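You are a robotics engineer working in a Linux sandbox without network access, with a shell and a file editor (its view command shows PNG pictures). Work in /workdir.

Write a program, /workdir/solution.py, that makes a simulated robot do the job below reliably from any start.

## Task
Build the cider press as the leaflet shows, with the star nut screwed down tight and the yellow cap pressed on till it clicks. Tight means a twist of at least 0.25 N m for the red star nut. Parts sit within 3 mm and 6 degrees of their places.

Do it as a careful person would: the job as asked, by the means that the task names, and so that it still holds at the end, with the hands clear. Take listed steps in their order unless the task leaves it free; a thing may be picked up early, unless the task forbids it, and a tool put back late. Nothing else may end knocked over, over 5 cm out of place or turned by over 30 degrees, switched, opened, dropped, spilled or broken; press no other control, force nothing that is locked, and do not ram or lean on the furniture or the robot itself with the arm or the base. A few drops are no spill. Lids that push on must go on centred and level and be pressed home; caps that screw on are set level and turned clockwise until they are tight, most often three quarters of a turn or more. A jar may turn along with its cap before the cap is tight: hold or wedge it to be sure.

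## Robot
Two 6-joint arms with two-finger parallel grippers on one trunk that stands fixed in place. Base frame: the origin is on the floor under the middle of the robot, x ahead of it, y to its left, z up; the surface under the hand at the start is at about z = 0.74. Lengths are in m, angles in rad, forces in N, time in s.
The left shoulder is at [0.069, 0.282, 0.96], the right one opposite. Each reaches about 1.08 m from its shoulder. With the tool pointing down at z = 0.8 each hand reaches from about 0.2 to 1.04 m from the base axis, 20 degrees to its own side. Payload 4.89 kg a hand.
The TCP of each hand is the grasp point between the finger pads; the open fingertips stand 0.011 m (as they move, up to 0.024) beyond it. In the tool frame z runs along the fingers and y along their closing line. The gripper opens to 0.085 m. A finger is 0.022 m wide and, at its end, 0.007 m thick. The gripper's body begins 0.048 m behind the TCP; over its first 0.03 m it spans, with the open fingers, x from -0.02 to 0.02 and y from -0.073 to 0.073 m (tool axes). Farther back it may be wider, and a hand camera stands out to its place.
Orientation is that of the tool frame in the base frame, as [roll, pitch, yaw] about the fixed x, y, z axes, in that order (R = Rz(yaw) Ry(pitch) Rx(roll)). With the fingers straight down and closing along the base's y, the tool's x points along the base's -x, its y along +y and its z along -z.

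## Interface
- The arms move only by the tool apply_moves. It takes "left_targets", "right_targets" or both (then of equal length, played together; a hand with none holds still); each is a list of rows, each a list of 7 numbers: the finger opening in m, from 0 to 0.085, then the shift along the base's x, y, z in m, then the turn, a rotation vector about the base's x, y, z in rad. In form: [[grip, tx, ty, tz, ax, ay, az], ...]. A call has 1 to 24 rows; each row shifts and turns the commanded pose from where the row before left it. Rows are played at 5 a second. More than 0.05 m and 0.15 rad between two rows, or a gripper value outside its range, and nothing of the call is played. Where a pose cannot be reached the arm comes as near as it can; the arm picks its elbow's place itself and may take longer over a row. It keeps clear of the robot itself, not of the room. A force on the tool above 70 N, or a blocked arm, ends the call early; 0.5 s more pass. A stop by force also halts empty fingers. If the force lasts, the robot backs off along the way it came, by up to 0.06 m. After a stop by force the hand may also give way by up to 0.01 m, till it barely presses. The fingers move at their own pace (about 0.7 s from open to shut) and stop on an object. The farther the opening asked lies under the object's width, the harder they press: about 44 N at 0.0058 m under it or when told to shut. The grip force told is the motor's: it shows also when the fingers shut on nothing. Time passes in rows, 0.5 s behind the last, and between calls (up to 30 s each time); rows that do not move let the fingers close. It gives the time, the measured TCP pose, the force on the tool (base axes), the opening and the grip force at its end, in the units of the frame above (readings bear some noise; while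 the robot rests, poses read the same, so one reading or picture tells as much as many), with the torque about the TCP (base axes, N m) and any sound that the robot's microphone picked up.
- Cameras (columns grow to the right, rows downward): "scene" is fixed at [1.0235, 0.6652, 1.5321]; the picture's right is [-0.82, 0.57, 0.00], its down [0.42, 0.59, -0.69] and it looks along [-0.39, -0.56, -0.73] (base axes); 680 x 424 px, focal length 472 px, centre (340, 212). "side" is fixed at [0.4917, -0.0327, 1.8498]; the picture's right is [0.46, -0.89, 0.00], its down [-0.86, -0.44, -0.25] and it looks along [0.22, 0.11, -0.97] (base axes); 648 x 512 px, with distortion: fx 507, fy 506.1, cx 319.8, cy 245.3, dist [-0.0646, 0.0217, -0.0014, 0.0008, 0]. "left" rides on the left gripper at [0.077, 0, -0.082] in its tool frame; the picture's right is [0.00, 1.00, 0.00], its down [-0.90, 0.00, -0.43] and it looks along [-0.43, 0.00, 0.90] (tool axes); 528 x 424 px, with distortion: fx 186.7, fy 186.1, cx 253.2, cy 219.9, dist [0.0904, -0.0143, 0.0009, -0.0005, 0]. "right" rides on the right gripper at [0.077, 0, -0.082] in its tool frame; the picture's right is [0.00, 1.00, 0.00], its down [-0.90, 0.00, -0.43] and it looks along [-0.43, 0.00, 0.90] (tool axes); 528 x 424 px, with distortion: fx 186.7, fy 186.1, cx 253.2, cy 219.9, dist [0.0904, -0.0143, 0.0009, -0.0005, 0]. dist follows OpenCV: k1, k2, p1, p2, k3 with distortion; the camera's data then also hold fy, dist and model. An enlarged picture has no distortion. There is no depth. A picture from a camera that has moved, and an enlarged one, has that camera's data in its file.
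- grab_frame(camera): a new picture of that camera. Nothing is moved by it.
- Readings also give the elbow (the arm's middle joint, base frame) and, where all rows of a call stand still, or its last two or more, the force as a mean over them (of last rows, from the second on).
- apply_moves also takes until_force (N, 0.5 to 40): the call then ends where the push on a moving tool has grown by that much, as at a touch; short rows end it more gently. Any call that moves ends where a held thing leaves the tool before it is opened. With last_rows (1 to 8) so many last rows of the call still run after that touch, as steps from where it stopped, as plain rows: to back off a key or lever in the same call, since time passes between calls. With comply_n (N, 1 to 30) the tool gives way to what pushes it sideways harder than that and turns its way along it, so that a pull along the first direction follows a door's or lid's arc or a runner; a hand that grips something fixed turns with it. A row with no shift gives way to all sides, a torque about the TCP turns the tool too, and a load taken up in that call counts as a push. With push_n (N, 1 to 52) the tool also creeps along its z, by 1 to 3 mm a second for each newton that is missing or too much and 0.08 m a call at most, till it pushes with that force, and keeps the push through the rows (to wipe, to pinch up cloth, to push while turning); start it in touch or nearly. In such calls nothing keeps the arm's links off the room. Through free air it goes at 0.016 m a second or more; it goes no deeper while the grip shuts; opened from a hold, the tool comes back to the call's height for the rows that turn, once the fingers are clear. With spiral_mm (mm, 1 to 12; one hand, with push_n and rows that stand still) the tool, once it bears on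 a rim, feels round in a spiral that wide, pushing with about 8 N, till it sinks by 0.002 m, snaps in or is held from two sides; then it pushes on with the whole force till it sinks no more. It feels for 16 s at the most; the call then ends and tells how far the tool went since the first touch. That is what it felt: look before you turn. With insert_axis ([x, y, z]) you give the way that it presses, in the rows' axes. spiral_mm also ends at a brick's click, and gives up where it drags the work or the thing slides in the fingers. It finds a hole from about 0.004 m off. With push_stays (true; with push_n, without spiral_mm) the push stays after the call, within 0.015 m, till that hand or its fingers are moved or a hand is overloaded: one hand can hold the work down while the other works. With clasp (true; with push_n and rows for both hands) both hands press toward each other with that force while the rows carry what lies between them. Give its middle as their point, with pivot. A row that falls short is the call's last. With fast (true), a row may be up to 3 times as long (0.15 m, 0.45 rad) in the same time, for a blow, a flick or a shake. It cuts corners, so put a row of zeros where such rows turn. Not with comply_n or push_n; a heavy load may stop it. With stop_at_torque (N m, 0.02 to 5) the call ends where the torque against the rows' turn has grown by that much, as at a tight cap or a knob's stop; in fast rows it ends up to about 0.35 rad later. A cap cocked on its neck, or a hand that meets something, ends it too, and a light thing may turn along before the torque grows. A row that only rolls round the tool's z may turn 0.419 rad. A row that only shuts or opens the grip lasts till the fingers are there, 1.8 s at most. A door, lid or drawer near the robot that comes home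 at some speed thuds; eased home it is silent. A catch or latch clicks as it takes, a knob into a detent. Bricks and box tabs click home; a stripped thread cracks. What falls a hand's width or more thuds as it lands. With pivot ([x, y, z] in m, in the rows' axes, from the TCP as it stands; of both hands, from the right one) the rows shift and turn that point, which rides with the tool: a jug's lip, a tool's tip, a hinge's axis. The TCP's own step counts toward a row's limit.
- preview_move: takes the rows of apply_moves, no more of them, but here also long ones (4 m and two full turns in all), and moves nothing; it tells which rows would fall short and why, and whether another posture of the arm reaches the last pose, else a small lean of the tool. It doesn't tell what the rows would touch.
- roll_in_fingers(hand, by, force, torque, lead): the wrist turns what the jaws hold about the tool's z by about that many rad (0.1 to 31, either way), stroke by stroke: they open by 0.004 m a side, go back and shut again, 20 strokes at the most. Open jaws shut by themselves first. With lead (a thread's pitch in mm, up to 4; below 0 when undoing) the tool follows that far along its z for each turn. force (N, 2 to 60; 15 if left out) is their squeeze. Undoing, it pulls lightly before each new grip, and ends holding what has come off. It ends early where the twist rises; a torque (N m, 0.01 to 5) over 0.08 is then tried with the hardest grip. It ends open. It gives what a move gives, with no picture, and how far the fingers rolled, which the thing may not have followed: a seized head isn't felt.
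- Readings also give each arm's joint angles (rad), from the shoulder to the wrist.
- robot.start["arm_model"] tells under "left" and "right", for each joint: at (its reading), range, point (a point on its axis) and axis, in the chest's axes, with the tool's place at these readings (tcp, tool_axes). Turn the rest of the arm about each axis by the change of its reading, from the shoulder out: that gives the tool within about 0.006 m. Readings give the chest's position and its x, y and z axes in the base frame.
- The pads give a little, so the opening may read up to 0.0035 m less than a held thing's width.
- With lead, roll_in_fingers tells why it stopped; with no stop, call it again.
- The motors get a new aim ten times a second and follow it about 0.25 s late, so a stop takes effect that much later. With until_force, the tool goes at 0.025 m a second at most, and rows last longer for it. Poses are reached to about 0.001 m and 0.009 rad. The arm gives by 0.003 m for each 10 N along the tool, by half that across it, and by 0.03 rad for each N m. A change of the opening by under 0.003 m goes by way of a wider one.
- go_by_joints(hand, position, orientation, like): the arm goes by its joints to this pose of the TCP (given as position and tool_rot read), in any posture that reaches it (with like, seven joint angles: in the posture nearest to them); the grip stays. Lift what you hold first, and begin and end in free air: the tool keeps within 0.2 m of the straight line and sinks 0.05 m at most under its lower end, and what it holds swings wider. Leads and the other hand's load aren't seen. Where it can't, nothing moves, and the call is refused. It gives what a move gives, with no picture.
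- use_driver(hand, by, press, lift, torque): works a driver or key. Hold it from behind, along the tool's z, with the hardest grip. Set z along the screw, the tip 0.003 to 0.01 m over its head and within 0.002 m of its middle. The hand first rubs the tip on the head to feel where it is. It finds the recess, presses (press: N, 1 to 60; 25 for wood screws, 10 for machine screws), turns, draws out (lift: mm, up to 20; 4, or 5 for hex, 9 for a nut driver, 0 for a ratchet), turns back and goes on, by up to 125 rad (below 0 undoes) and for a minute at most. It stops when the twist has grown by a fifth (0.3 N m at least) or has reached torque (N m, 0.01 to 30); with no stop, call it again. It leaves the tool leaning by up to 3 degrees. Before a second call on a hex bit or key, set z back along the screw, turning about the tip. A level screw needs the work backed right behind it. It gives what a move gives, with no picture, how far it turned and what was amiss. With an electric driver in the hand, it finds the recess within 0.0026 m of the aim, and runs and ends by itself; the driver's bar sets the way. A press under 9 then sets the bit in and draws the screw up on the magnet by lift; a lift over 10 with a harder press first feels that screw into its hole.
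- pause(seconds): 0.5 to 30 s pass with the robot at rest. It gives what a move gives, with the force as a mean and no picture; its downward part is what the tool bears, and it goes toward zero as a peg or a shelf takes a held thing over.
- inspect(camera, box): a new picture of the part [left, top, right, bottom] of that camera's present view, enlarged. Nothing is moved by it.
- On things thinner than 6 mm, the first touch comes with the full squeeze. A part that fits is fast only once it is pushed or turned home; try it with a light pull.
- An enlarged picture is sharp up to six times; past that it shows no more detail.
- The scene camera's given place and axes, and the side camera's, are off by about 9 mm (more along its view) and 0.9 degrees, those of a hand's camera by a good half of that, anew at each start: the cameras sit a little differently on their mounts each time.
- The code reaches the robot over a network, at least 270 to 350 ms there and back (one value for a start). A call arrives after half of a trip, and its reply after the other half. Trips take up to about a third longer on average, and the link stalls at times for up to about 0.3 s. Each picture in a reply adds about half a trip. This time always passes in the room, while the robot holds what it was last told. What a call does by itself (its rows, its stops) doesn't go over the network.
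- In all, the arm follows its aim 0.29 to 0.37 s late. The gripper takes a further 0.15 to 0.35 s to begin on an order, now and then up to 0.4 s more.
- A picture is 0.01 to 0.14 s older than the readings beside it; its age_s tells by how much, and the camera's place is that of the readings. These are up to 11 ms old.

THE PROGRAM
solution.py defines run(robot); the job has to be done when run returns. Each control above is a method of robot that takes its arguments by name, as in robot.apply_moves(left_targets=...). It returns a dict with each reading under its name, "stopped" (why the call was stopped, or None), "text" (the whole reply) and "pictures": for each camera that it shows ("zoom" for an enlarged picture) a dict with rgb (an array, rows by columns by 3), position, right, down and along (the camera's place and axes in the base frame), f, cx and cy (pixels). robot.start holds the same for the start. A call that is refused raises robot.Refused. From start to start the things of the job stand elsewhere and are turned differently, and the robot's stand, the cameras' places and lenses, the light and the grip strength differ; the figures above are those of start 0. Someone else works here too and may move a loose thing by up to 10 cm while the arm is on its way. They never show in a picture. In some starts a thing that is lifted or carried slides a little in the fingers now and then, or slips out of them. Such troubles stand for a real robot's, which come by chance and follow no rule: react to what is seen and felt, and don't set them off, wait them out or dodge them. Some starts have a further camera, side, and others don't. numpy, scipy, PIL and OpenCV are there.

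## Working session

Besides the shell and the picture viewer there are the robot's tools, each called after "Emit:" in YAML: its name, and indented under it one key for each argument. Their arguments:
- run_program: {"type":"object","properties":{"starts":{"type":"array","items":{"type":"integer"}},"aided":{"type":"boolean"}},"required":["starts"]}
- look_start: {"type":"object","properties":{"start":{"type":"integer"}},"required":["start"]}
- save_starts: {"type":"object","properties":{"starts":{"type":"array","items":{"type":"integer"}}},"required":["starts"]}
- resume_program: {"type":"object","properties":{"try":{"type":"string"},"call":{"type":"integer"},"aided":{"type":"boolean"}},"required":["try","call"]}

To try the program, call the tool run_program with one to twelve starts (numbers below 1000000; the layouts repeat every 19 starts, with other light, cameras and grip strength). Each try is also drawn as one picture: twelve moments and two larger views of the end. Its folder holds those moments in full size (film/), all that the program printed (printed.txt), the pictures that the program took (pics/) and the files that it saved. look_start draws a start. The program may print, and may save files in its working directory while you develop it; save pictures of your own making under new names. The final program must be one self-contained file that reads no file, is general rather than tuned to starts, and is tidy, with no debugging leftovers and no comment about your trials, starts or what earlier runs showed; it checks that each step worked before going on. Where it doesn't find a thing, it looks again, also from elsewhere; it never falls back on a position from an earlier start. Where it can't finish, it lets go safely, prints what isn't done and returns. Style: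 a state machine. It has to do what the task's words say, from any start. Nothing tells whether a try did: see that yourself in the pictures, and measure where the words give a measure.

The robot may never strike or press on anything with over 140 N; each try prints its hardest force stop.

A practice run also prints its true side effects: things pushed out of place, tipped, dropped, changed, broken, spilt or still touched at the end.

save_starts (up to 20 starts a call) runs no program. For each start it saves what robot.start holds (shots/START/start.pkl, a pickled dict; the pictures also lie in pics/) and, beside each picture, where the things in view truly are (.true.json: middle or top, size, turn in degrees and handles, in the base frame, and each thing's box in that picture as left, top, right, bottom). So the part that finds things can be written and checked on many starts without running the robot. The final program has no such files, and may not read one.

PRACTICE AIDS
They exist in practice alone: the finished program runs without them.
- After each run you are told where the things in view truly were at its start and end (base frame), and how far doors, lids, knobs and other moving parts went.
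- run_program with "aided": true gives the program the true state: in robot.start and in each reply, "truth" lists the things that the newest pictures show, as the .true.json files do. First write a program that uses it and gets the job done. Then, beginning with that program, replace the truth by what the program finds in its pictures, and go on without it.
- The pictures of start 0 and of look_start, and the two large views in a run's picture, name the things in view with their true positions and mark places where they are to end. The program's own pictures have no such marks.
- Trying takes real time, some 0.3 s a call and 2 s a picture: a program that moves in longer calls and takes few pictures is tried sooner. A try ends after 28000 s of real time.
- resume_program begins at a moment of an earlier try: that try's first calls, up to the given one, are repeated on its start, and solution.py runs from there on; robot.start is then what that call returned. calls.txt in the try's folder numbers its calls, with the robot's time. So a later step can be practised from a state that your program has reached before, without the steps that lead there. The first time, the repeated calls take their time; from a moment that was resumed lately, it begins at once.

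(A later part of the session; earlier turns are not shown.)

```bash
cd /workdir && cat src/d_arm.py src/e_steps.py
```

```text
# ---------------------------------------------------------------- arms

UPPER_ARM, FOREARM, WRIST_SIDE, WRIST_AHEAD, HAND = 0.425, 0.392, 0.134, 0.1, 0.242
ROW_SHIFT, ROW_TURN, MAX_ROWS, MAX_ROLL = 0.045, 0.135, 24, 2.8
FURNITURE = [(Body("table", [box(0.5, 1.0, -0.1, -0.002)], spacing=1), shift(0.7, 0, TABLE)),
             (Body("iron", [box(0.15, 0.56, 0.0, 0.3)], spacing=1), shift(0.03, 0, 0.75))]


class Trouble(Exception):
    """Something did not go as planned; the state machine decides what follows."""


class Dropped(Trouble):
    """The held thing is no longer between the fingers."""


def eased(length):
    """Fractions of a way of so many rows, with a gentle start and end."""
    count = int(np.ceil(length + min(1.2, length)))
    ranks = np.arange(count) + 0.5
    speeds = np.minimum(1, np.minimum(ranks, count - ranks) / 1.25)
    return np.cumsum(speeds) / speeds.sum()


def rows_for(change):
    return max(norm(change[:3]) / ROW_SHIFT, norm(change[3:]) / ROW_TURN, 1e-6)


class Rig:
    """The robot and its newest readings."""

    def __init__(self, robot):
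        self.robot, self.now = robot, dict(robot.start)
        self.arms = [Arm(self, "left", 1), Arm(self, "right", -1)]

    def play(self, moves, **options):
        """Plays each arm's rows together and tells why they ended early, if they did."""
        count = max(map(len, moves.values()))
        calls = -(-count // MAX_ROWS)
        for part in np.array_split(np.arange(count), calls):
            targets = {f"{arm.name}_targets": [[float(arm.grip), *map(float, rows[k] if k < len(rows) else np.zeros(6))]
                                               for k in part] for arm, rows in moves.items()}
            self.now.update(self.robot.apply_moves(**targets, **options))
            for arm in moves:
                arm.check_load()
            if self.now["stopped"]:
                return self.now["stopped"]
        return None


class Arm:
    """One arm with its gripper and camera.

    Its joints are swing, shoulder, elbow and the tool's pitch, side lean and roll.
    """

    def __init__(self, rig, name, side):
        self.rig, self.name, self.side = rig, name, side
        self.base = np.array([0.06, 0.42 * side, 0.96])
        self.rest = shift(0.40, 0.68 * side, 1.16) @ spin(z=0.5 * side) @ DOWN
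        self.optics = rig.now["pictures"][name]
        self.lens = Lens(CAMERA)
        self.grip = OPEN
        self.load, self.hold, self.held_width = None, None, None

    def reading(self, name):
        return np.array(self.rig.now[f"{self.name}_{name}"], float)

    @property
    def pose(self):
        return pose_of(self.reading("position"), Rotation.from_euler("xyz", self.reading("tool_rot")).as_rotvec())

    @property
    def width(self):
        return float(np.clip(self.reading("width"), 0, OPEN))

    def heading(self, point):
        """The direction in which the arm reaches for a point."""
        reach = point[:2] - self.base[:2]
        return np.arctan2(reach[1], reach[0]) + self.side * np.arcsin(min(1, WRIST_SIDE / norm(reach)))

    def solve(self, pose, slack=0.0):
        """The joints for a tool pose, or None if it is out of reach."""
        wrist = pose[:3, 3] - HAND * pose[:3, 2]
        swing = self.heading(wrist)
        back = spin(z=-swing)[:3, :3]
        axes, (ahead, _, up) = back @ (pose @ DOWN)[:3, :3], back @ (wrist - self.base)
        pitch, lean, roll = np.arctan2(axes[0, 2], axes[2, 2]), -np.arcsin(axes[1, 2]), np.arctan2(*axes[1, :2])
        ahead, up = ahead - WRIST_AHEAD * np.cos(pitch), up + WRIST_AHEAD * np.sin(pitch)
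        cosine = (ahead ** 2 + up ** 2 - UPPER_ARM ** 2 - FOREARM ** 2) / (2 * UPPER_ARM * FOREARM)
        elbow = np.arccos(np.clip(cosine, -1, 1))
        if not (0.25 - slack < elbow < 2.6 + slack and abs(roll) < MAX_ROLL + slack and abs(lean) < 1 + slack):
            return None
        shoulder = np.arctan2(ahead, up) - np.arctan2(FOREARM * np.sin(elbow), UPPER_ARM + FOREARM * np.cos(elbow))
        return np.array([swing, shoulder, elbow, pitch, lean, roll])

    def frames(self, joints):
        """The tool's pose and points along the forearm and the wrist."""
        swing, shoulder, elbow, pitch, lean, roll = joints
        bend = UPPER_ARM * np.array([np.sin(shoulder), 0, np.cos(shoulder)])
        end = bend + FOREARM * np.array([np.sin(shoulder + elbow), 0, np.cos(shoulder + elbow)])
        across = end - (0, self.side * WRIST_SIDE, 0)
        wrist = across + WRIST_AHEAD * np.array([np.cos(pitch), 0, -np.sin(pitch)])
        base = pose_of(self.base, (0, 0, swing))
        tool = base @ pose_of(wrist, (0, pitch, 0)) @ spin(x=lean) @ spin(z=roll) @ DOWN @ shift(z=HAND)
        chain = [(bend + end) / 2, end, across, wrist]
        return tool, carry(base, np.vstack([np.linspace(a, b, 5) for a, b in zip(chain, chain[1:])]))

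    def room(self, joints, scene, width, limit=0.02, loaded=False):
        """How far the arm, and its load if asked, stays from the things of a scene."""
        tool, bones = self.frames(joints)
        scene = [*scene, *FURNITURE]
        for thing, place in scene[:-1]:
            limit = min(limit, thing.distance(carry(inv(place), bones), 0.1) - 0.065)
        limit = clearance(gripper(width), tool, scene, limit)
        return clearance(self.load, tool @ self.hold, scene, limit) if loaded and self.load else limit

    def reachable(self, pose):
        """The pose, drawn toward the arm's base as far as its reach requires."""
        inward = np.r_[unit(self.base[:2] - pose[:2, 3]), 0]
        for distance in np.arange(0, 0.4, 0.015):
            nearer = pose_of(inward * distance) @ pose
            if self.solve(nearer) is not None:
                return nearer
        return None

    def routes(self, start, goal):
        """Ways between two postures, from the straight one to ever higher and wider ones."""
        yield [start, goal]
        ends = [self.frames(joints)[0] for joints in (start, goal)]
        top = max(end[2, 3] for end in ends)
        for swerve in (0.0, 0.1, -0.1, 0.2, -0.2):
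            for height in np.arange(top, max(top + 0.05, 1.26), 0.03):
                raised = [self.reachable(shift(z=height - end[2, 3]) @ end) for end in ends]
                if all(pose is not None for pose in raised):
                    first, last = (self.solve(pose) for pose in raised)
                    detour = [(first + last) / 2 + (swerve * self.side, 0, 0, 0, 0, 0)] if swerve else []
                    yield [start, first, *detour, last, goal]

    def route(self, start, goal, scene):
        """The postures of a way that keeps clear of the scene."""
        width = self.width if self.load else max(self.width, self.grip)
        ends = [(self.frames(joints)[0][:3, 3], self.room(joints, scene, width, loaded=True))
                for joints in (start, goal)]
        best, least = None, -np.inf
        for corners in self.routes(start, goal):
            margin = 0.0
            samples = np.vstack([np.linspace(a, b, int(2.5 * self.length(a, b)) + 2)[1:]
                                 for a, b in zip(corners, corners[1:])])[:-1]
            for joints in samples[np.argsort(np.arange(len(samples)) % 5, kind="stable")]:
                place = self.frames(joints)[0][:3, 3]
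                wanted = min(0.018, *(room - 0.004 + 0.3 * norm((place - end)[:2]) for end, room in ends))
                margin = min(margin, self.room(joints, scene, width, loaded=True) - wanted)
                if margin <= least:
                    break
            if margin > least:
                best, least = corners, margin
            if least >= 0:
                break
        if least < -0.012:
            raise Trouble(f"the {self.name} arm finds no clear way")
        return best

    def length(self, start, goal):
        """How many rows a straight way between two postures takes."""
        poses = [self.frames(joints)[0] for joints in np.linspace(start, goal, 9)]
        return 8 * max(rows_for(gap(a, b)) for a, b in zip(poses, poses[1:]))

    def rows_to(self, pose, scene):
        start, goal = self.solve(self.pose, slack=0.5), self.solve(pose, slack=0.1)
        if start is None or goal is None:
            raise Trouble(f"a place is out of the {self.name} arm's reach")
        corners = self.route(start, goal, scene)
        poses = [self.pose] + [self.frames(a + (b - a) * part)[0] for a, b in zip(corners, corners[1:])
                               if norm(b - a) > 1e-4 for part in eased(self.length(a, b))]
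        return [gap(a, b) for a, b in zip(poses, poses[1:])]

    def play(self, rows, **options):
        stop = self.rig.play({self: rows}, **options)
        if stop and not options:
            raise Trouble(f"the {self.name} arm was stopped: {stop}")
        return stop

    def travel(self, pose, scene):
        """Goes to a pose by a clear way and comes to rest there."""
        self.play(self.rows_to(pose, scene) + [np.zeros(6)])
        if norm(gap(self.pose, pose)[:3]) > 0.012:
            raise Trouble(f"the {self.name} arm fell short of its aim")

    def glide(self, *poses, pace=1.0, rest=1):
        """Goes straight from pose to pose."""
        rows = []
        for start, end in zip((self.pose, *poses), poses):
            change = gap(start, end)
            rows += [change * part for part in np.diff(eased(rows_for(change) / pace), prepend=0)]
        self.play(rows + [np.zeros(6)] * rest)

    def feel_down(self, steps, force):
        """Sinks by these steps; true if a touch of that force ended it."""
        return bool(self.play([(0, 0, -step, 0, 0, 0) for step in steps], until_force=force))

    def set_grip(self, width):
        self.grip = width
        self.play([np.zeros(6)])

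    def take(self, body, hold):
        self.load, self.hold, self.held_width = body, hold, self.width

    def let_go(self, width):
        self.load = None
        self.set_grip(width)

    def check_load(self):
        if self.load and (self.width < self.held_width - 0.006 or "left the tool" in (self.rig.now["stopped"] or "")):
            self.load = None
            raise Dropped(f"the {self.name} hand lost what it held")

    def picture(self, points):
        """An enlarged picture that shows these points."""
        local = carry(inv(self.pose @ self.lens.mount), points)
        rays = np.clip(local[:, :2] / np.maximum(local[:, 2:], 0.02), -1.2, 1.2)
        optics, size = self.optics, np.array(self.optics["rgb"].shape[1::-1])
        pixels = rays * (1 + optics["dist"][0] * dot(rays, rays))[:, None] * optics["f"] + (optics["cx"], optics["cy"])
        half = size / 2 * np.clip(((np.ptp(pixels, axis=0) + 8) / size).max(), 1 / 6, 0.8)
        middle = np.clip((pixels.min(0) + pixels.max(0)) / 2, half, size - half)
        reply = self.rig.robot.inspect(camera=self.name, box=[int(value) for value in (*middle - half, *middle + half)])
        return View(reply["pictures"]["zoom"], self.lens, self.width)

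    def look_at(self, point, radius, height, scene, turn=0.0, lean=0.0):
        """Goes above a point and takes a picture of its surroundings."""
        for extra in (0.0, 0.04, 0.08, 0.13):
            pose = self.reachable(pose_of(point, (0, 0, self.heading(point))) @ spin(y=-lean) @ spin(z=turn)
                                  @ shift(z=height + extra) @ DOWN)
            if pose is not None and self.room(self.solve(pose), scene, OPEN) >= 0.02:
                self.travel(pose, scene)
                return self.picture(point + np.c_[polygon(radius, 12), np.zeros(12)])
        raise Trouble(f"the {self.name} camera finds no place to look from")


# ---------------------------------------------------------------- steps and grasps

Grasp = namedtuple("Grasp", "tool width opening early cost")
Move = namedtuple("Move", "arm grasp turn seat")


def grasps(at, width, depth, tilts, headings=(0,), slack=0.014, early=0.0, cost=0.0):
    """Ways to pinch a part from above, with the pads' hold centred below a point of its top.

    A positive tilt points the fingers along the heading, with the camera low behind them.
    early is how far above its seat the part has to be let go.
    """
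    pad = np.array(list(itertools.product(np.linspace(-0.011, 0.011, 12), [0], np.linspace(-0.037, 0, 20))))
    found = []
    for heading, tilt in itertools.product(headings, tilts):
        hand = spin(y=-tilt * DEG) @ DOWN
        points = carry(hand, pad + (0, 0, fingertip(width)))
        rise = -depth - points[:, 2].min()
        along = -points[points[:, 2] + rise < 0, 0].mean()
        found.append(Grasp(pose_of(at, (0, 0, heading * DEG)) @ shift(along, 0, rise) @ hand,
                           width, min(OPEN, width + slack), early, cost + abs(tilt) / 60))
    return found


class Step:
    """A part of the kit, its seat on the pan and how it gets there.

    turns is the number of turns about its axis that look alike, entries the heights
    above the seat at which it may first touch something.
    """

    def __init__(self, name, body, seat, turns, entries, grasps):
        self.name, self.body, self.seat, self.entries, self.grasps = name, body, seat, entries, grasps
        self.round = turns is None
        self.turns = around(turns or 18)
        self.period = 2 * np.pi / len(self.turns)


def leaflet_steps():
    slanted = (0, 15, -15, 30, -30)
    stave_grasps = [grasp for along in (0.0, 0.004, -0.004) for grasp in grasps(
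        (0, along, 0.1), 0.011, 0.02, (30, 36, 42, -30, -36, -42), [90], slack=0.010, cost=50 * abs(along))]
    return [
        Step("strainer", STRAINER, SPOUT @ shift(z=0.0345), None, [0.0205, 0.01],
             grasps((0, 0, 0.033), 0.012, 0.011, slanted)),
        Step("foot ring", FOOT, shift(z=FLOOR), 10, [0.006],
             grasps((0.061, 0, 0.016), 0.022, 0.0125, (-36, -42, 36, 42), (90, -90), slack=0.01, early=0.0035)),
        *(Step("stave", STAVE, slot @ shift(z=FLOOR), 2, [0.016], stave_grasps) for slot in SLOTS),
        Step("top hoop", HOOP, shift(z=0.132), 2, [0.013],
             grasps((0.088, 0, 0.016), 0.016, 0.013, slanted, (0, 180))),
        Step("pressing plate", PLATE, shift(z=BOSS_TOP), None, [SPINDLE_TOP - BOSS_TOP, 0.097],
             grasps((0, 0, 0.089), 0.034, 0.024, (24, 30, 36, -24, -30, -36), slack=0.01)),
        Step("pressure block", BLOCK, shift(z=0.140), 2, [SPINDLE_TOP - 0.140],
             grasps((0, 0, 0.022), 0.036, 0.011, slanted)),
        Step("thrust ring", THRUST, shift(z=0.162), None, [SPINDLE_TOP - 0.162],
             grasps((0, 0, 0.010), 0.034, 0.008, slanted)),
        Step("star nut", NUT, shift(z=0.172), 4, [SPINDLE_TOP - 0.172],
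             grasps((0, 0, 0.0215), 0.076, 0.010, [0], early=THREAD_TOP - 0.172 + 0.002)),
        Step("yellow cap", CAP, shift(z=0.2), None, [SPINDLE_TOP - 0.2],
             grasps((0, 0, 0.019), 0.0196, 0.012, slanted))]


def awkwardness(joints):
    elbow, pitch, lean, roll = joints[2:]
    return (0.15 * abs(roll) + 2 * max(0, abs(roll) - 2.4) + 3 * max(0, 0.6 - elbow)
            + 3 * max(0, elbow - 2.3) + 0.3 * abs(lean) + 0.5 * max(0, pitch))


def easiest(arm, grasp, poses, rise, scene):
    """The cost and the number of the pose at which the arm can best hold a part."""
    options = []
    for number, pose in enumerate(poses):
        postures = [arm.solve(shift(z=height) @ pose @ grasp.tool) for height in (0, rise)]
        if all(joints is not None for joints in postures):
            options.append((max(map(awkwardness, postures)), number, postures[0]))
    best = (np.inf, None)
    for cost, number, joints in sorted(options, key=lambda option: option[0]):
        if cost < best[0]:
            room = min(arm.room(joints, scene, width, 0.005) for width in (grasp.width, grasp.opening))
            if room > 0.0003:
                best = min(best, (cost + 250 * (0.005 - room), number))
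    return best


def plan_move(arms, step, start, seat, scene, barred=()):
    """Chooses the arm, the grasp and the turns at which a part is taken and seated."""
    best, least = None, np.inf
    for arm, grasp in sorted(itertools.product(arms, step.grasps), key=lambda pair: pair[1].cost):
        cost = grasp.cost + 2 * max(0, -arm.side * start[1, 3]) + 2 * sum(
            arm is move.arm and grasp is move.grasp for move in barred)
        if cost >= least:
            continue
        seats = [seat @ turn for turn in step.turns]
        placing, seated = easiest(arm, grasp, [shift(z=grasp.early) @ pose for pose in seats],
                                  step.entries[0] + 0.012 - grasp.early, scene)
        if cost + placing >= least:
            continue
        picking, taken = easiest(arm, grasp, [start @ turn for turn in step.turns], 0.05, scene)
        if cost + placing + picking < least:
            best, least = Move(arm, grasp, step.turns[taken], step.turns[seated]), cost + placing + picking
    return best
```

```bash
cd /workdir && cat src/f_job.py src/z_dev.py dev/x1.py dev/vt.py build.py; ls runs/006_start0 runs/006_start0/pics | head -60
```

```text
# ---------------------------------------------------------------- the job

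class Job:
    """The state machine. Each state is a method that returns the next state."""

    def __init__(self, robot):
        self.rig = Rig(robot)
        self.steps = leaflet_steps()
        self.pan, self.rack, self.leaflet = Thing(PAN), Thing(RACK), Thing(LEAFLET)
        self.parts = {step.body: Thing(step.body) for step in self.steps if step.body is not STAVE}
        self.racked, self.built = [], []
        self.step = self.part = self.move = None
        self.tries = 0

    def run(self):
        state = self.survey
        while state:
            try:
                state = state()
            except Trouble as trouble:
                print(f"{self.step.name if self.step else 'survey'}: {trouble}")
                state = self.recover

    # What is where

    def scene(self, *without):
        things = [self.pan, self.rack, self.leaflet, *self.built, *self.racked, *self.parts.values()]
        return [thing for thing in dict.fromkeys(things) if thing.pose is not None and thing not in without]

    def track(self, views, things, freedom, span, extra=()):
        """Fits things as one to the views and moves them there if they are recognised."""
        origin = things[0].pose
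        found = fit(views, Group(origin, things), origin, freedom, span, [*self.scene(*things), *extra])
        if found.score < 0.45 or found.seen < 30:
            return False
        for thing in things:
            thing.pose = found.pose @ inv(origin) @ thing.pose
        return True

    def park(self, *arms):
        moves = {arm: arm.rows_to(arm.rest, self.scene()) for arm in arms if norm(gap(arm.pose, arm.rest)[:3]) > 0.05}
        if moves:
            self.rig.play(moves)

    def sweep(self, turn=0.0):
        """Pictures of the whole table, taken by both hands from above."""
        views = []
        for x, y, z, lean in ((0.52, 0.17, 1.14, 0.12), (0.71, 0.19, 1.16, -0.2), (0.73, 0.47, 1.16, -0.2), (0.52, 0.47, 1.14, 0.12)):
            self.rig.play({arm: arm.rows_to(shift(x, y * arm.side, z) @ spin(y=lean) @ spin(z=turn * arm.side) @ DOWN,
                                            self.scene()) + [np.zeros(6)] for arm in self.rig.arms})
            for arm in self.rig.arms:
                views.append(arm.picture(carry(arm.pose @ CAMERA, np.array([(-0.6, -0.8, 1), (0.6, 0.14, 1)]))))
        return views

    # States

    def survey(self):
        self.rig.play({arm: [np.r_[0, 0, 0.04, 0, 0, 0]] * 2 for arm in self.rig.arms})
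        self.views = self.sweep()
        found = detect(Plan(self.views, 0.05), self.views, PAN, 1, [])
        if found.score < 0.4:
            raise Trouble("the pan is not in sight")
        self.pan.pose = shift(*found.pose[:2, 3], TABLE) @ spin(z=yaw_of(found.pose))
        return self.calibrate

    def calibrate(self):
        views = []
        for arm in self.rig.arms:
            for turn, height, lean in ((0.0, 0.33, 0.0), (1.7, 0.27, 0.1), (0.0, 0.26, 0.35), (-1.7, 0.27, 0.1)):
                views.append(arm.look_at(self.pan.pose[:3, 3] + (0, 0, FLOOR), 0.14, height - FLOOR, self.scene(), turn, lean))
            self.park(arm)
        self.pan.pose, scores = calibrate(views, self.pan.pose, [])
        print("calibration", np.round(scores, 2))
        return self.take_stock

    def take_stock(self):
        plan = Plan(self.views, 0.015)
        turns = {step.body: None if step.round else len(step.turns) for step in self.steps} | {RACK: 2}
        for thing in (self.rack, *sorted(self.parts.values(), key=lambda thing: -thing.body.radius)):
            found = detect(plan, self.views, thing.body, turns[thing.body], self.scene())
            if found.score > 0.5:
                thing.pose = shift(*found.pose[:2, 3], TABLE) @ spin(z=yaw_of(found.pose))
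                if thing is self.rack:
                    self.racked = [Thing(STAVE, thing.pose @ slot) for slot in RACK_SLOTS]
        left = self.rig.arms[0].base[:2]
        self.steps[2:12] = sorted(self.steps[2:12], key=lambda step: -norm((self.pan.pose @ step.seat)[:2, 3] - left))
        return self.next_step

    def next_step(self):
        if not self.steps:
            return self.finish
        self.step, self.tries = self.steps.pop(0), 0
        if self.step.body is STAVE:
            self.part = min(self.racked, key=lambda thing: norm(thing.pose[:2, 3] - self.rig.arms[0].base[:2]))
        else:
            self.part = self.parts[self.step.body]
        return self.pick if self.part.pose is not None else self.find

    def seat(self):
        """Where the present part belongs."""
        if self.step.body is STAVE and self.parts[FOOT] in self.built:
            return self.parts[FOOT].pose @ shift(z=-FLOOR) @ self.step.seat
        return self.pan.pose @ self.step.seat

    def find(self):
        raise Trouble("not found")

    def pick(self):
        step, part = self.step, self.part
        self.move = move = plan_move(self.rig.arms, step, part.pose, self.seat(), self.scene(part))
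        if move is None:
            raise Trouble("no grasp is in reach")
        arm, grasp = move.arm, move.turn @ move.grasp.tool
        self.park(*(other for other in self.rig.arms if other is not arm))
        arm.grip = move.grasp.opening
        arm.travel(shift(z=0.045) @ part.pose @ grasp, self.scene())
        things = [self.rack, *self.racked] if part in self.racked else [part]
        view = arm.picture(part.outline(0.03 if part in self.racked else 0.012))
        if not self.track([view], things, lying(0.003, 0 if step.round else 0.04), 0.006):
            raise Trouble("it is not where it was")
        if part in self.racked:
            self.track([view], [part], lying(0.0005, 0.005), 0.001)
        arm.glide(shift(z=0.027) @ part.pose @ grasp, rest=0)
        if arm.feel_down([0.027], 8):
            raise Trouble("the fingers met something on their way down")
        arm.set_grip(0.0)
        if abs(arm.width - move.grasp.width + 0.0005) > 0.0025:
            raise Trouble("the fingers did not close on it")
        error = twist_of(inv(arm.pose) @ part.pose @ grasp) * (1, 0, 1, 0, 1, 0)
        arm.take(step.body, pose_of(error[:3], error[3:]) @ inv(move.grasp.tool))
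        part.pose = None
        if part in self.racked:
            self.racked.remove(part)
        arm.glide(shift(z=0.03) @ arm.pose, pace=0.3, rest=0)
        return self.place

    def aim(self, height):
        """The tool's pose that holds the part this far above its seat."""
        return shift(z=height) @ self.seat() @ self.move.seat @ inv(self.move.arm.hold)

    def height(self):
        arm = self.move.arm
        return (arm.pose @ arm.hold)[2, 3] - self.seat()[2, 3]

    def review(self):
        """Looks how the part sits in the fingers and where the press stands."""
        arm, body = self.move.arm, self.step.body
        held = Thing(body, arm.pose @ arm.hold)
        around_seat = carry(self.pan.pose, np.c_[polygon(0.08, 12), np.full(12, 0.06 if body is not CAP else 0.1)])
        view = arm.picture(np.r_[held.outline(0.008), around_seat])
        held.pose = view.tool @ arm.hold
        pads = view.tool @ shift(z=fingertip(arm.width) - 0.008)
        firm, slid = (fit([view], body, held.pose, freedom, span, self.scene(), pads) for freedom, span in (
            ((0.0006, 0.0004, 0.0004, 0.006, 0.008, 0.006), 0.002), ((0.004, 0.0004, 0.004, 0.008, 0.08, 0.008), 0.012)))
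        found = slid if slid.score > firm.score + 0.06 else firm
        if found.score > 0.35:
            held.pose, arm.hold = found.pose, inv(view.tool) @ found.pose
        if not self.track([view], [self.pan, *self.built], lying(0.001, 0.01), 0.004, [held]):
            raise Trouble("the press is not where it was")
        if body is STAVE and self.parts[FOOT] in self.built:
            self.track([view], [self.parts[FOOT]], lying(0.0005, 0.01), 0.001, [held])

    def place(self):
        step, arm, grasp = self.step, self.move.arm, self.move.grasp
        arm.travel(self.aim(step.entries[0] + 0.01), self.scene())
        for offset in ((0, 0), (0, 0), (1.5, 0), (-1.5, 0), (0, 1.5), (0, -1.5)):
            self.review()
            nudge = pose_of(self.seat()[:3, :2] @ offset / 1000)
            arm.glide(nudge @ self.aim(step.entries[0] + 0.003), rest=0)
            if self.lower():
                return self.screw if step.body is NUT else self.press if step.body is CAP else self.release
            arm.glide(self.aim(step.entries[0] + 0.004), pace=0.5)
        raise Trouble("it does not go onto its seat")

    def lower(self):
        """Lowers the part along its way, slowly where it may touch; true if it got to the end."""
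        step, arm, early = self.step, self.move.arm, self.move.grasp.early
        for _ in range(4):
            height, steps = self.height(), []
            while height > early - 0.006:
                nearest = min(height - entry for entry in (*step.entries, early, -1) if height > entry - 0.004)
                steps.append(0.0015 if nearest < 0.0045 else min(0.04, nearest - 0.003))
                height -= steps[-1]
            touched = arm.feel_down(steps, 6)
            if self.height() < early + (0.003 if step.body in (NUT, CAP) else 0.002):
                return touched
            push = arm.reading("contact_force")[:2]
            if self.height() > step.entries[0] - 0.002:
                return False
            arm.glide(shift(*push / 6000, 0.0005) @ arm.pose, rest=0)
        return False

    def screw(self):
        arm = self.move.arm
        for _ in range(14):
            roll = arm.solve(arm.pose, slack=0.5)[5]
            count = int(np.ceil((roll + 2.6) / 0.3))
            stop = arm.play([(0, 0, 0, 0, 0, -(roll + 2.6) / count)] * count, push_n=5, stop_at_torque=0.2)
            if stop:
                break
            arm.load = None
            arm.set_grip(OPEN)
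            back = np.floor((2.75 - arm.solve(arm.pose, slack=0.5)[5]) / (np.pi / 2)) * np.pi / 2
            nut = arm.pose @ arm.hold
            arm.glide(shift(z=0.018) @ arm.pose, rest=0)
            arm.play([(0, 0, 0, 0, 0, back / 12)] * 12 + [np.zeros(6)])
            self.part.pose = nut @ spin(z=back)
            self.track([arm.picture(self.part.outline(0.01))], [self.part], lying(0.001, 0.03, 0.002), 0.004)
            arm.glide(self.part.pose @ inv(arm.hold), pace=0.5)
            arm.set_grip(0.0)
            self.part.pose = None
        for _ in range(4):
            arm.play([(0, 0, 0, 0, 0, -0.015)] * 20, stop_at_torque=0.15)
            if abs(arm.reading("wrist_torque")[2]) > 0.35:
                break
        return self.release

    def press(self):
        arm = self.move.arm
        for force in (8, 15, 22, 30):
            arm.play([np.zeros(6)] * 5, push_n=force)
        return self.release

    def release(self):
        arm = self.move.arm
        arm.let_go(self.move.grasp.opening)
        self.part.pose = self.seat() @ (self.move.seat if self.step.body is not FOOT else np.eye(4))
        if self.step.body is NUT:
            self.part.pose = self.seat() @ spin(z=yaw_of(inv(self.seat()) @ arm.pose @ arm.hold))
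        arm.glide(shift(z=0.05) @ arm.pose, pace=0.5)
        return self.check

    def check(self):
        arm, part = self.move.arm, self.part
        view = arm.picture(part.outline(0.015))
        self.track([view], [part], (0.0007, 0.0007, 0.002, 0.015, 0.015, 0 if self.step.round else 0.02), 0.004)
        self.built.append(part)
        return self.next_step

    def recover(self):
        for arm in self.rig.arms:
            if arm.load or arm.grip < 0.01:
                arm.let_go(min(OPEN, arm.width + 0.012))
        if self.move:
            self.move.arm.glide(shift(z=0.06) @ self.move.arm.pose)
        return self.next_step

    def finish(self):
        self.park(*self.rig.arms)


def run(robot):
    Job(robot).run()
# ================= development only =================
import pickle, time, traceback, base64, zlib
np.set_printoptions(precision=2, suppress=True, linewidth=200)
_LOG = []
_FITS = []
_BODIES = {v: k for k, v in list(globals().items()) if isinstance(v, Body)}
_DEV = dict(n=0, clock=0, truth=[], job=None, setup=None, resume=None)
_print = print
def log(*a):
    _LOG.append(' '.join(map(str, a)))
def print(*a):
    log('PRINT', *a); _print('%d' % _DEV['n'], *a)
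def _p(p):
    return '[%.1f %.1f %.1f y%.1f l%.1f]' % (*(p[:3, 3] * 1e3), yaw_of(p) / DEG, lean_of(p) / DEG)
def _tw(t):
    return '(%.1f %.1f %.1f | %.1f %.1f %.1f)' % (*(t[:3] * 1e3), *(t[3:] / DEG))
class _Robot:
    def __init__(s, r):
        s.r, s.start, s.Refused = r, r.start, r.Refused
    def __getattr__(s, name):
        def call(**kw):
            _DEV['n'] += 1
            rep = getattr(s.r, name)(**kw)
            if rep.get('truth') is not None and rep.get('pictures'): _DEV['truth'] = rep['truth']
            if name == 'inspect':
                return rep
            for h in ('left', 'right'):
                if h + '_targets' in kw or kw.get('hand') == h:
                    rows = np.array(kw.get(h + '_targets', [[0] * 7]))
                    opts = {k: v for k, v in kw.items() if 'targets' not in k}
                    text = rep['text']
                    extra = ' '.join(l for l in text.split('\n') if not l.startswith(('left_', 'right_', 'chest', 'clock')))[:260]
                    log('  #%d t%.0f %s %s n%d g%.0f sum%s %s -> %s w%.1f gf%.0f F%s T%s %s' % (
                        _DEV['n'], rep['clock'], name[:5], h[0], len(rows), rows[-1, 0] * 1e3, _tw(rows[:, 1:].sum(0)), opts or '',
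                        np.round(np.array(rep[h + '_position']) * 1e3, 1), rep[h + '_width'] * 1e3, rep[h + '_grasp_force'],
                        np.array(rep[h + '_contact_force']), np.array(rep[h + '_wrist_torque']), extra))
            _DEV['clock'] = rep.get('clock', 0)
            return rep
        return call
_view_init = View.__init__
def _vi(s, *a):
    _view_init(s, *a); s.n = _DEV['n']
View.__init__ = _vi
_group_init = Group.__init__
def _gi(s, origin, things):
    _group_init(s, origin, things); s.items = [(_BODIES[b], inv(origin) @ p) for b, p in things]
Group.__init__ = _gi
_fit = fit
_TN = dict(PAN='pan', FOOT='foot', STAVE='stave', HOOP='hoop', PLATE='plate', BLOCK='block', THRUST='thrust')
def fit(views, body, pose, freedom, span, scene=(), frame=None):
    f = _fit(views, body, pose, freedom, span, scene, frame)
    items = getattr(body, 'items', None) or [(_BODIES[body], np.eye(4))]
    name = items[0][0]
    _FITS.append(dict(views=[(v.n, v.lens.mount, v.width) for v in views], items=items, start=pose, pose=f.pose, score=f.score, freedom=freedom, span=span,
                      frame=frame, scene=[(_BODIES[b], p) for b, p in scene], state=_DEV.get('state')))
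    if _DEV.get('state') not in ('survey', 'calibrate', 'take_stock'):
        tr = ''
        c = carry(f.pose, globals()[name].middle)
        T = [t for t in _DEV['truth'] if name in _TN and _TN[name] in t['name'] and views[-1].n == _DEV['n']]
        if T:
            t = min(T, key=lambda t: norm(t['centre'] - c)); tr = 'truth-fit %s yaw %s tilt %s' % (np.round((t['centre'] - c) * 1e3, 1), t['yaw'], t['tilt'])
        d = gap(pose, f.pose) if frame is None else twist_of(inv(frame) @ f.pose @ inv(pose) @ frame)
        log('  #%d fit %s%s s%.2f n%d %s d%s %s' % (views[0].n, name, '+%d' % (len(items) - 1) if len(items) > 1 else '', f.score, f.seen, _p(f.pose), _tw(d), tr))
    return f
_feel = Arm.feel_down
def _fd(s, steps, force):
    r = _feel(s, steps, force); j = _DEV['job']
    if s.load and j.step:
        log('     height %.1f off %s' % (j.height() * 1e3, _tw(gap(j.seat() @ j.move.seat, s.pose @ s.hold))))
    return r
Arm.feel_down = _fd
def _wrap(name):
    f = getattr(Job, name)
    def g(s):
        _DEV['state'] = name
        log('== %s %s  #%d t%.0f cpu%.0f' % (name, s.step.name if s.step else '', _DEV['n'], _DEV['clock'], time.process_time()))
        r = f(s)
        if name in ('take_stock', 'calibrate'):
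            log([(_BODIES[t.body], None if t.pose is None else _p(t.pose)) for t in (s.pan, s.rack, s.leaflet, *s.parts.values())])
            log([_tw(twist_of(inv(CAMERA) @ a.lens.mount)) for a in s.rig.arms])
            if name == 'take_stock' and _DEV['setup']: return _DEV['setup'](s) or r
        return r
    g.__name__ = name
    setattr(Job, name, g)
for _n in ('survey', 'calibrate', 'take_stock', 'next_step', 'find', 'pick', 'place', 'screw', 'press', 'release', 'check', 'recover', 'finish', 'tighten', 'push_home', 'put_down', 'inspect_press', 'give_up'):
    if hasattr(Job, _n): _wrap(_n)
_plan = plan_move
def plan_move(*a, **k):
    m = _plan(*a, **k)
    if m: log('  plan', m.arm.name, 'tilt %.0f w%.0f early %.1f' % (np.degrees(np.arcsin(-m.grasp.tool[2, 0])), m.grasp.width * 1e3, m.grasp.early * 1e3))
    return m
def run(robot):
    try:
        job = _DEV['job'] = Job(_Robot(robot))
        job.run()
    except Exception:
        print(traceback.format_exc()[-900:])
    finally:
        _print('end t%.0f calls %d' % (_DEV['clock'], _DEV['n']))
        open('log.txt', 'w').write('\n'.join(_LOG) + '\n')
        pickle.dump(_FITS, open('fits.pkl', 'wb'))
def _setup(j):
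    p=j.rig.robot.start['left_position']
    keep={'a':['strainer','foot ring','stave'],'b':['pressing plate','pressure block','thrust ring','star nut','yellow cap'],'c':[]}
    mode='a' if abs(p[0]-.5492)<.002 or abs(p[0]-.5582)<.002 else 'b' if abs(p[0]-.6231)<.002 or abs(p[0]-.5171)<.002 else 'c'
    j.steps=[s for s in j.steps if s.name in keep[mode]][:5]
_DEV['setup']=_setup
from core import *
from ld import load,grid
import time,pickle,json
np.set_printoptions(precision=2,suppress=True,linewidth=170)
def mkviews(S,lenses=None):
    lenses=lenses or {h:Lens(CAMERA) for h in('left','right')}
    V=[]
    for s in S:
        v=View(s,lenses[s['hand']],min(.085,s.get('width',.085))); v.s=s; V.append(v)
    return V,lenses
def draw(v,items,scene=(),k=2):
    im=cv2.resize(((np.clip(np.exp(v.levels[0])-10,0,255)/255.)**.7*255).astype(np.uint8),None,fx=k,fy=k,interpolation=cv2.INTER_CUBIC)
    for body,pose in items:
        P,T,N,c,w=v.visible_edges(body,pose,[x for x in list(scene)+list(items) if x[1] is not pose])
        for u,ww in zip(v.project(P),w): cv2.circle(im,tuple(int(a) for a in np.round((u*k+(k-1)/2)*4)),5,(0,255,0) if ww>.9 else (0,255,255) if ww>.5 else (0,80,255),-1,cv2.LINE_AA,shift=2)
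    return im
def show(p): return f"{p[0,3]*1e3:.2f} {p[1,3]*1e3:.2f} {p[2,3]*1e3:.2f} yaw {yaw_of(p)/DEG:.2f} lean {lean_of(p)/DEG:.2f}"
from scipy.spatial import cKDTree
def resid(items,body,span=.002,scene=lambda p:()):
    """items: (view,pose). Per shape and level: outward and upward correction of the model in mm."""
    pts=[(k,r) for k,s in enumerate(body.shapes) for r in s.edges(.001)]
    tree=cKDTree([r[:3] for k,r in pts]); G={}
    for v,pose in items:
        e=v.measure(body,pose,scene(pose),span)
        if e is None: continue
        R=e.response; o=np.arange(-15,16)[None]*e.steps[:,None]
        pk=np.zeros_like(R); pk[:,1:-1]=np.tanh(2*R[:,1:-1])*(R[:,1:-1]>=R[:,:-2])*(R[:,1:-1]>R[:,2:])
        b=np.clip((pk*np.exp(-.5*(o/span*1.3)**2)).argmax(1),1,29); i=np.arange(len(b))
        a,m,c=R[i,b-1],R[i,b],R[i,b+1]; off=o[i,b]+np.clip((c-a)/(4*m-2*a-2*c+1e-9),-.5,.5)*e.steps
        loc=carry(inv(pose),e.points); n=e.normals@pose[:3,:3]
        for j,t in enumerate(tree.query(loc)[1]):
            k,r=pts[t]; lvl='top' if r[8]>.9 else 'low' if r[8]<-.9 else 'side'
            wall=r[9:12] if lvl!='side' else unit(r[6:9]+r[9:12])
            if m[j]>.1: G.setdefault((k,lvl,float(e.weights[j])),[]).append((n[j]@wall,n[j][2],off[j],m[j]))
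    for key in sorted(G):
        g=np.array(G[key])
        if len(g)<12: continue
        x=least_squares(lambda x:np.r_[g[:,:2]@x-g[:,2]*1e3,x*[.1,.3]],[0.,0],loss='cauchy',f_scale=.3).x
        print(key,len(g),'out %.2f up %.2f'%tuple(x),'med %.2f mad %.2f resp %.2f'%(np.median(g[:,2])*1e3,np.median(abs(g[:,:2]@x-g[:,2]*1e3)),np.median(g[:,3])))
import core,glob
def getview(run,n,mount=None,width=.085):
    d=f'/workdir/runs/{run}/pics/{n:03d}_zoom'
    J=json.load(open(d+'.json')); pic={k:np.array(v) if isinstance(v,list) else v for k,v in J.items()}
    pic['rgb']=cv2.imread(d+'.png')[...,::-1].copy()
    L=mount if isinstance(mount,Lens) else Lens(CAMERA)
    if mount is not None and not isinstance(mount,Lens): L.mount=mount
    v=View(pic,L,width); v.n=n; return v
def fits(run): return pickle.load(open(f'/workdir/runs/{run}/fits.pkl','rb'))
def B(n): return getattr(core,n)
def sheet(run,ns,out='/workdir/s1.png',cols=3,scale=.6,raw=False):
    F=fits(run); ims=[]
    for n in ns:
        fs=[f for f in F if f['views'][0][0]==n]
        if not fs: ims.append(draw(getview(run,n),[])); continue
        best={}
        for f in fs:
            k=f['items'][0][0]
            if k not in best or f['score']>best[k]['score']+.06: best[k]=f
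        f=fs[0]; v=getview(run,*f['views'][0])
        ims.append(draw(v,[] if raw else [(B(b),f['pose']@p) for f in best.values() for b,p in f['items']],[]))
    grid(ims,out,cols,scale,ns)
import sys,glob
src=''.join(open(f).read() for f in sorted(glob.glob('/workdir/src/[a-y]_*.py')))
open('/workdir/dev/core.py','w').write(src)
if len(sys.argv)>1:
    if sys.argv[1]!='final': src+='\n\n'+open('/workdir/src/z_dev.py').read()+'\n'+(open(sys.argv[1]).read() if sys.argv[1]!='dev' else '')
    open('/workdir/solution.py','w').write(src)
runs/006_start0:
calls.txt
film
film.png
fits.pkl
log.txt
pics
printed.txt
solution.py

runs/006_start0/pics:
000_left.json
000_left.png
000_right.json
000_right.png
000_scene.json
000_scene.png
000_side.json
000_side.png
003_zoom.json
003_zoom.png
004_zoom.json
004_zoom.png
007_zoom.json
007_zoom.png
008_zoom.json
008_zoom.png
010_zoom.json
010_zoom.png
011_zoom.json
011_zoom.png
014_zoom.json
014_zoom.png
015_zoom.json
015_zoom.png
018_zoom.json
018_zoom.png
020_zoom.json
020_zoom.png
023_zoom.json
023_zoom.png
025_zoom.json
025_zoom.png
029_zoom.json
029_zoom.png
032_zoom.json
032_zoom.png
035_zoom.json
035_zoom.png
037_zoom.json
037_zoom.png
043_zoom.json
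043_zoom.png
051_zoom.json
051_zoom.png
064_zoom.json
064_zoom.png
077_zoom.json
077_zoom.png
090_zoom.json
```

```bash
cd /workdir && head -c 1500 runs/006_start0/calls.txt; echo; sed -n 38,56p runs/006_start0/calls.txt | cut -c1-200; grep -n "fit " runs/006_start0/log.txt | head -8 | cut -c1-200; cat dev/ld.py; cat runs/006_start0/pics/043_zoom.json
```

```text
1 1.3 s apply_moves
2 3.7 s apply_moves
3 4.1 s inspect
4 4.6 s inspect
5 7.2 s apply_moves
6 7.5 s inspect
7 8.0 s inspect
8 11.0 s apply_moves
9 11.4 s inspect
10 11.9 s inspect
11 14.7 s apply_moves
12 15.0 s inspect
13 15.5 s inspect
14 23.8 s apply_moves
15 24.1 s inspect
16 28.4 s apply_moves
17 28.8 s inspect
18 33.0 s apply_moves
19 33.3 s inspect
20 37.5 s apply_moves
21 37.9 s inspect
22 43.5 s apply_moves
23 48.5 s apply_moves
24 48.8 s inspect
25 53.0 s apply_moves
26 53.4 s inspect
27 57.5 s apply_moves
28 57.9 s inspect
29 62.1 s apply_moves
30 62.4 s inspect
31 66.7 s apply_moves
32 70.4 s apply_moves
33 93.8 s apply_moves
34 94.2 s inspect
35 95.5 s apply_moves
36 97.6 s apply_moves
37 99.4 s apply_moves
38 101.1 s apply_moves
39 104.9 s apply_moves
40 105.2 s inspect
41 106.9 s apply_moves
42 109.4 s apply_moves
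43 110.6 s apply_moves
44 112.2 s apply_moves
45 113.3 s apply_moves
46 115.0 s apply_moves
47 116.2 s apply_moves
48 117.8 s apply_moves
49 119.0 s apply_moves
50 120.3 s apply_moves
51 120.7 s inspect
52 122.3 s apply_moves
53 124.9 s apply_moves
54 126.1 s apply_moves
55 127.9 s apply_moves
56 129.0 s apply_moves
57 130.9 s apply_moves
58 132.0 s apply_moves
59 133.7 s apply_moves
60 134.8 s apply_moves
61 136.1 s apply_moves
62 136.5 s inspect
63 138.1 s apply_moves
64 140.9 s apply_moves
65 142.2 s apply_moves
66 143.8 s apply_moves
67 145.0 s apply_moves
68 146.5 s apply_moves
69 147.7 s apply_moves
70 149.4 s apply_moves
71 150.5 s apply_moves

38 101.1 s apply_moves
39 104.9 s apply_moves
40 105.2 s inspect
41 106.9 s apply_moves
42 109.4 s apply_moves
43 110.6 s apply_moves
44 112.2 s apply_moves
45 113.3 s apply_moves
46 115.0 s apply_moves
47 116.2 s apply_moves
48 117.8 s apply_moves
49 119.0 s apply_moves
50 120.3 s apply_moves
51 120.7 s inspect
52 122.3 s apply_moves
53 124.9 s apply_moves
54 126.1 s apply_moves
55 127.9 s apply_moves
56 129.0 s apply_moves
34:  #34 fit STRAINER s0.90 n132 [612.5 -90.1 740.0 y-0.0 l0.0] d(2.1 0.6 0.0 | 0.0 0.0 -0.0) 
41:  #40 fit STRAINER s0.73 n85 [644.5 88.7 804.6 y33.9 l0.5] d(0.4 0.6 -0.2 | 0.1 0.2 0.0) 
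42:  #40 fit STRAINER s0.87 n87 [643.1 87.9 809.2 y33.9 l2.3] d(3.4 0.2 -4.7 | -0.7 -2.4 -0.0) 
43:  #40 fit PAN s0.79 n269 [749.1 97.3 740.0 y-85.9 l0.0] d(1.1 0.4 -0.0 | -0.0 0.0 -0.1) truth-fit [-1.5 -0.5 -0. ] yaw -86.0 tilt 0
58:  #51 fit STRAINER s0.85 n86 [645.5 88.6 798.2 y34.3 l0.0] d(0.1 -0.1 -0.1 | -0.1 -0.0 -0.0) 
59:  #51 fit STRAINER s0.79 n113 [636.8 84.2 803.7 y34.2 l1.3] d(9.4 0.8 -5.1 | -0.8 1.1 0.0) 
60:  #51 fit PAN s0.69 n256 [749.2 97.3 740.0 y-85.9 l0.0] d(0.1 -0.0 -0.0 | -0.0 0.0 0.0) truth-fit [-1.6 -0.4 -0. ] yaw -86.0 tilt 0
75:  #62 fit STRAINER s0.86 n85 [647.0 90.4 798.1 y34.3 l0.5] d(0.0 0.0 -0.1 | -0.1 -0.1 0.0) 
import pickle,cv2,numpy as np
from scipy.spatial.transform import Rotation as Rot
def load(d):
    S=pickle.load(open(d+'/shots.pkl','rb'))
    for s in S:
        s['rgb']=cv2.imdecode(np.frombuffer(s['rgb'],np.uint8),1)[...,::-1].copy()
        if 'rot' in s: s['R']=Rot.from_euler('xyz',s['rot']).as_matrix()
    return S
def grid(ims,out,cols=4,scale=1,labels=None):
    ims=[cv2.resize(i,None,fx=scale,fy=scale,interpolation=cv2.INTER_CUBIC if scale>1 else cv2.INTER_AREA) for i in ims]
    h=max(i.shape[0] for i in ims);w=max(i.shape[1] for i in ims)
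    rows=(len(ims)+cols-1)//cols
    S=np.zeros((rows*h,min(cols,len(ims))*w,3),np.uint8)
    for k,i in enumerate(ims):
        r,c=divmod(k,cols)
        S[r*h:r*h+i.shape[0],c*w:c*w+i.shape[1]]=i[...,::-1] if i.ndim==3 else i[...,None]
        cv2.putText(S,str(labels[k] if labels is not None else k),(c*w+3,r*h+14),0,0.5,(0,255,255),1)
    cv2.imwrite(out,S)
{"position": [0.5397, -0.1184, 0.9132], "right": [-0.3456, 0.9384, -0.0037], "down": [0.8443, 0.3127, 0.4352], "along": [0.4096, 0.1474, -0.9002], "f": 1126.1, "cx": 253.1, "cy": 229.9, "age_s": 0.1}
```

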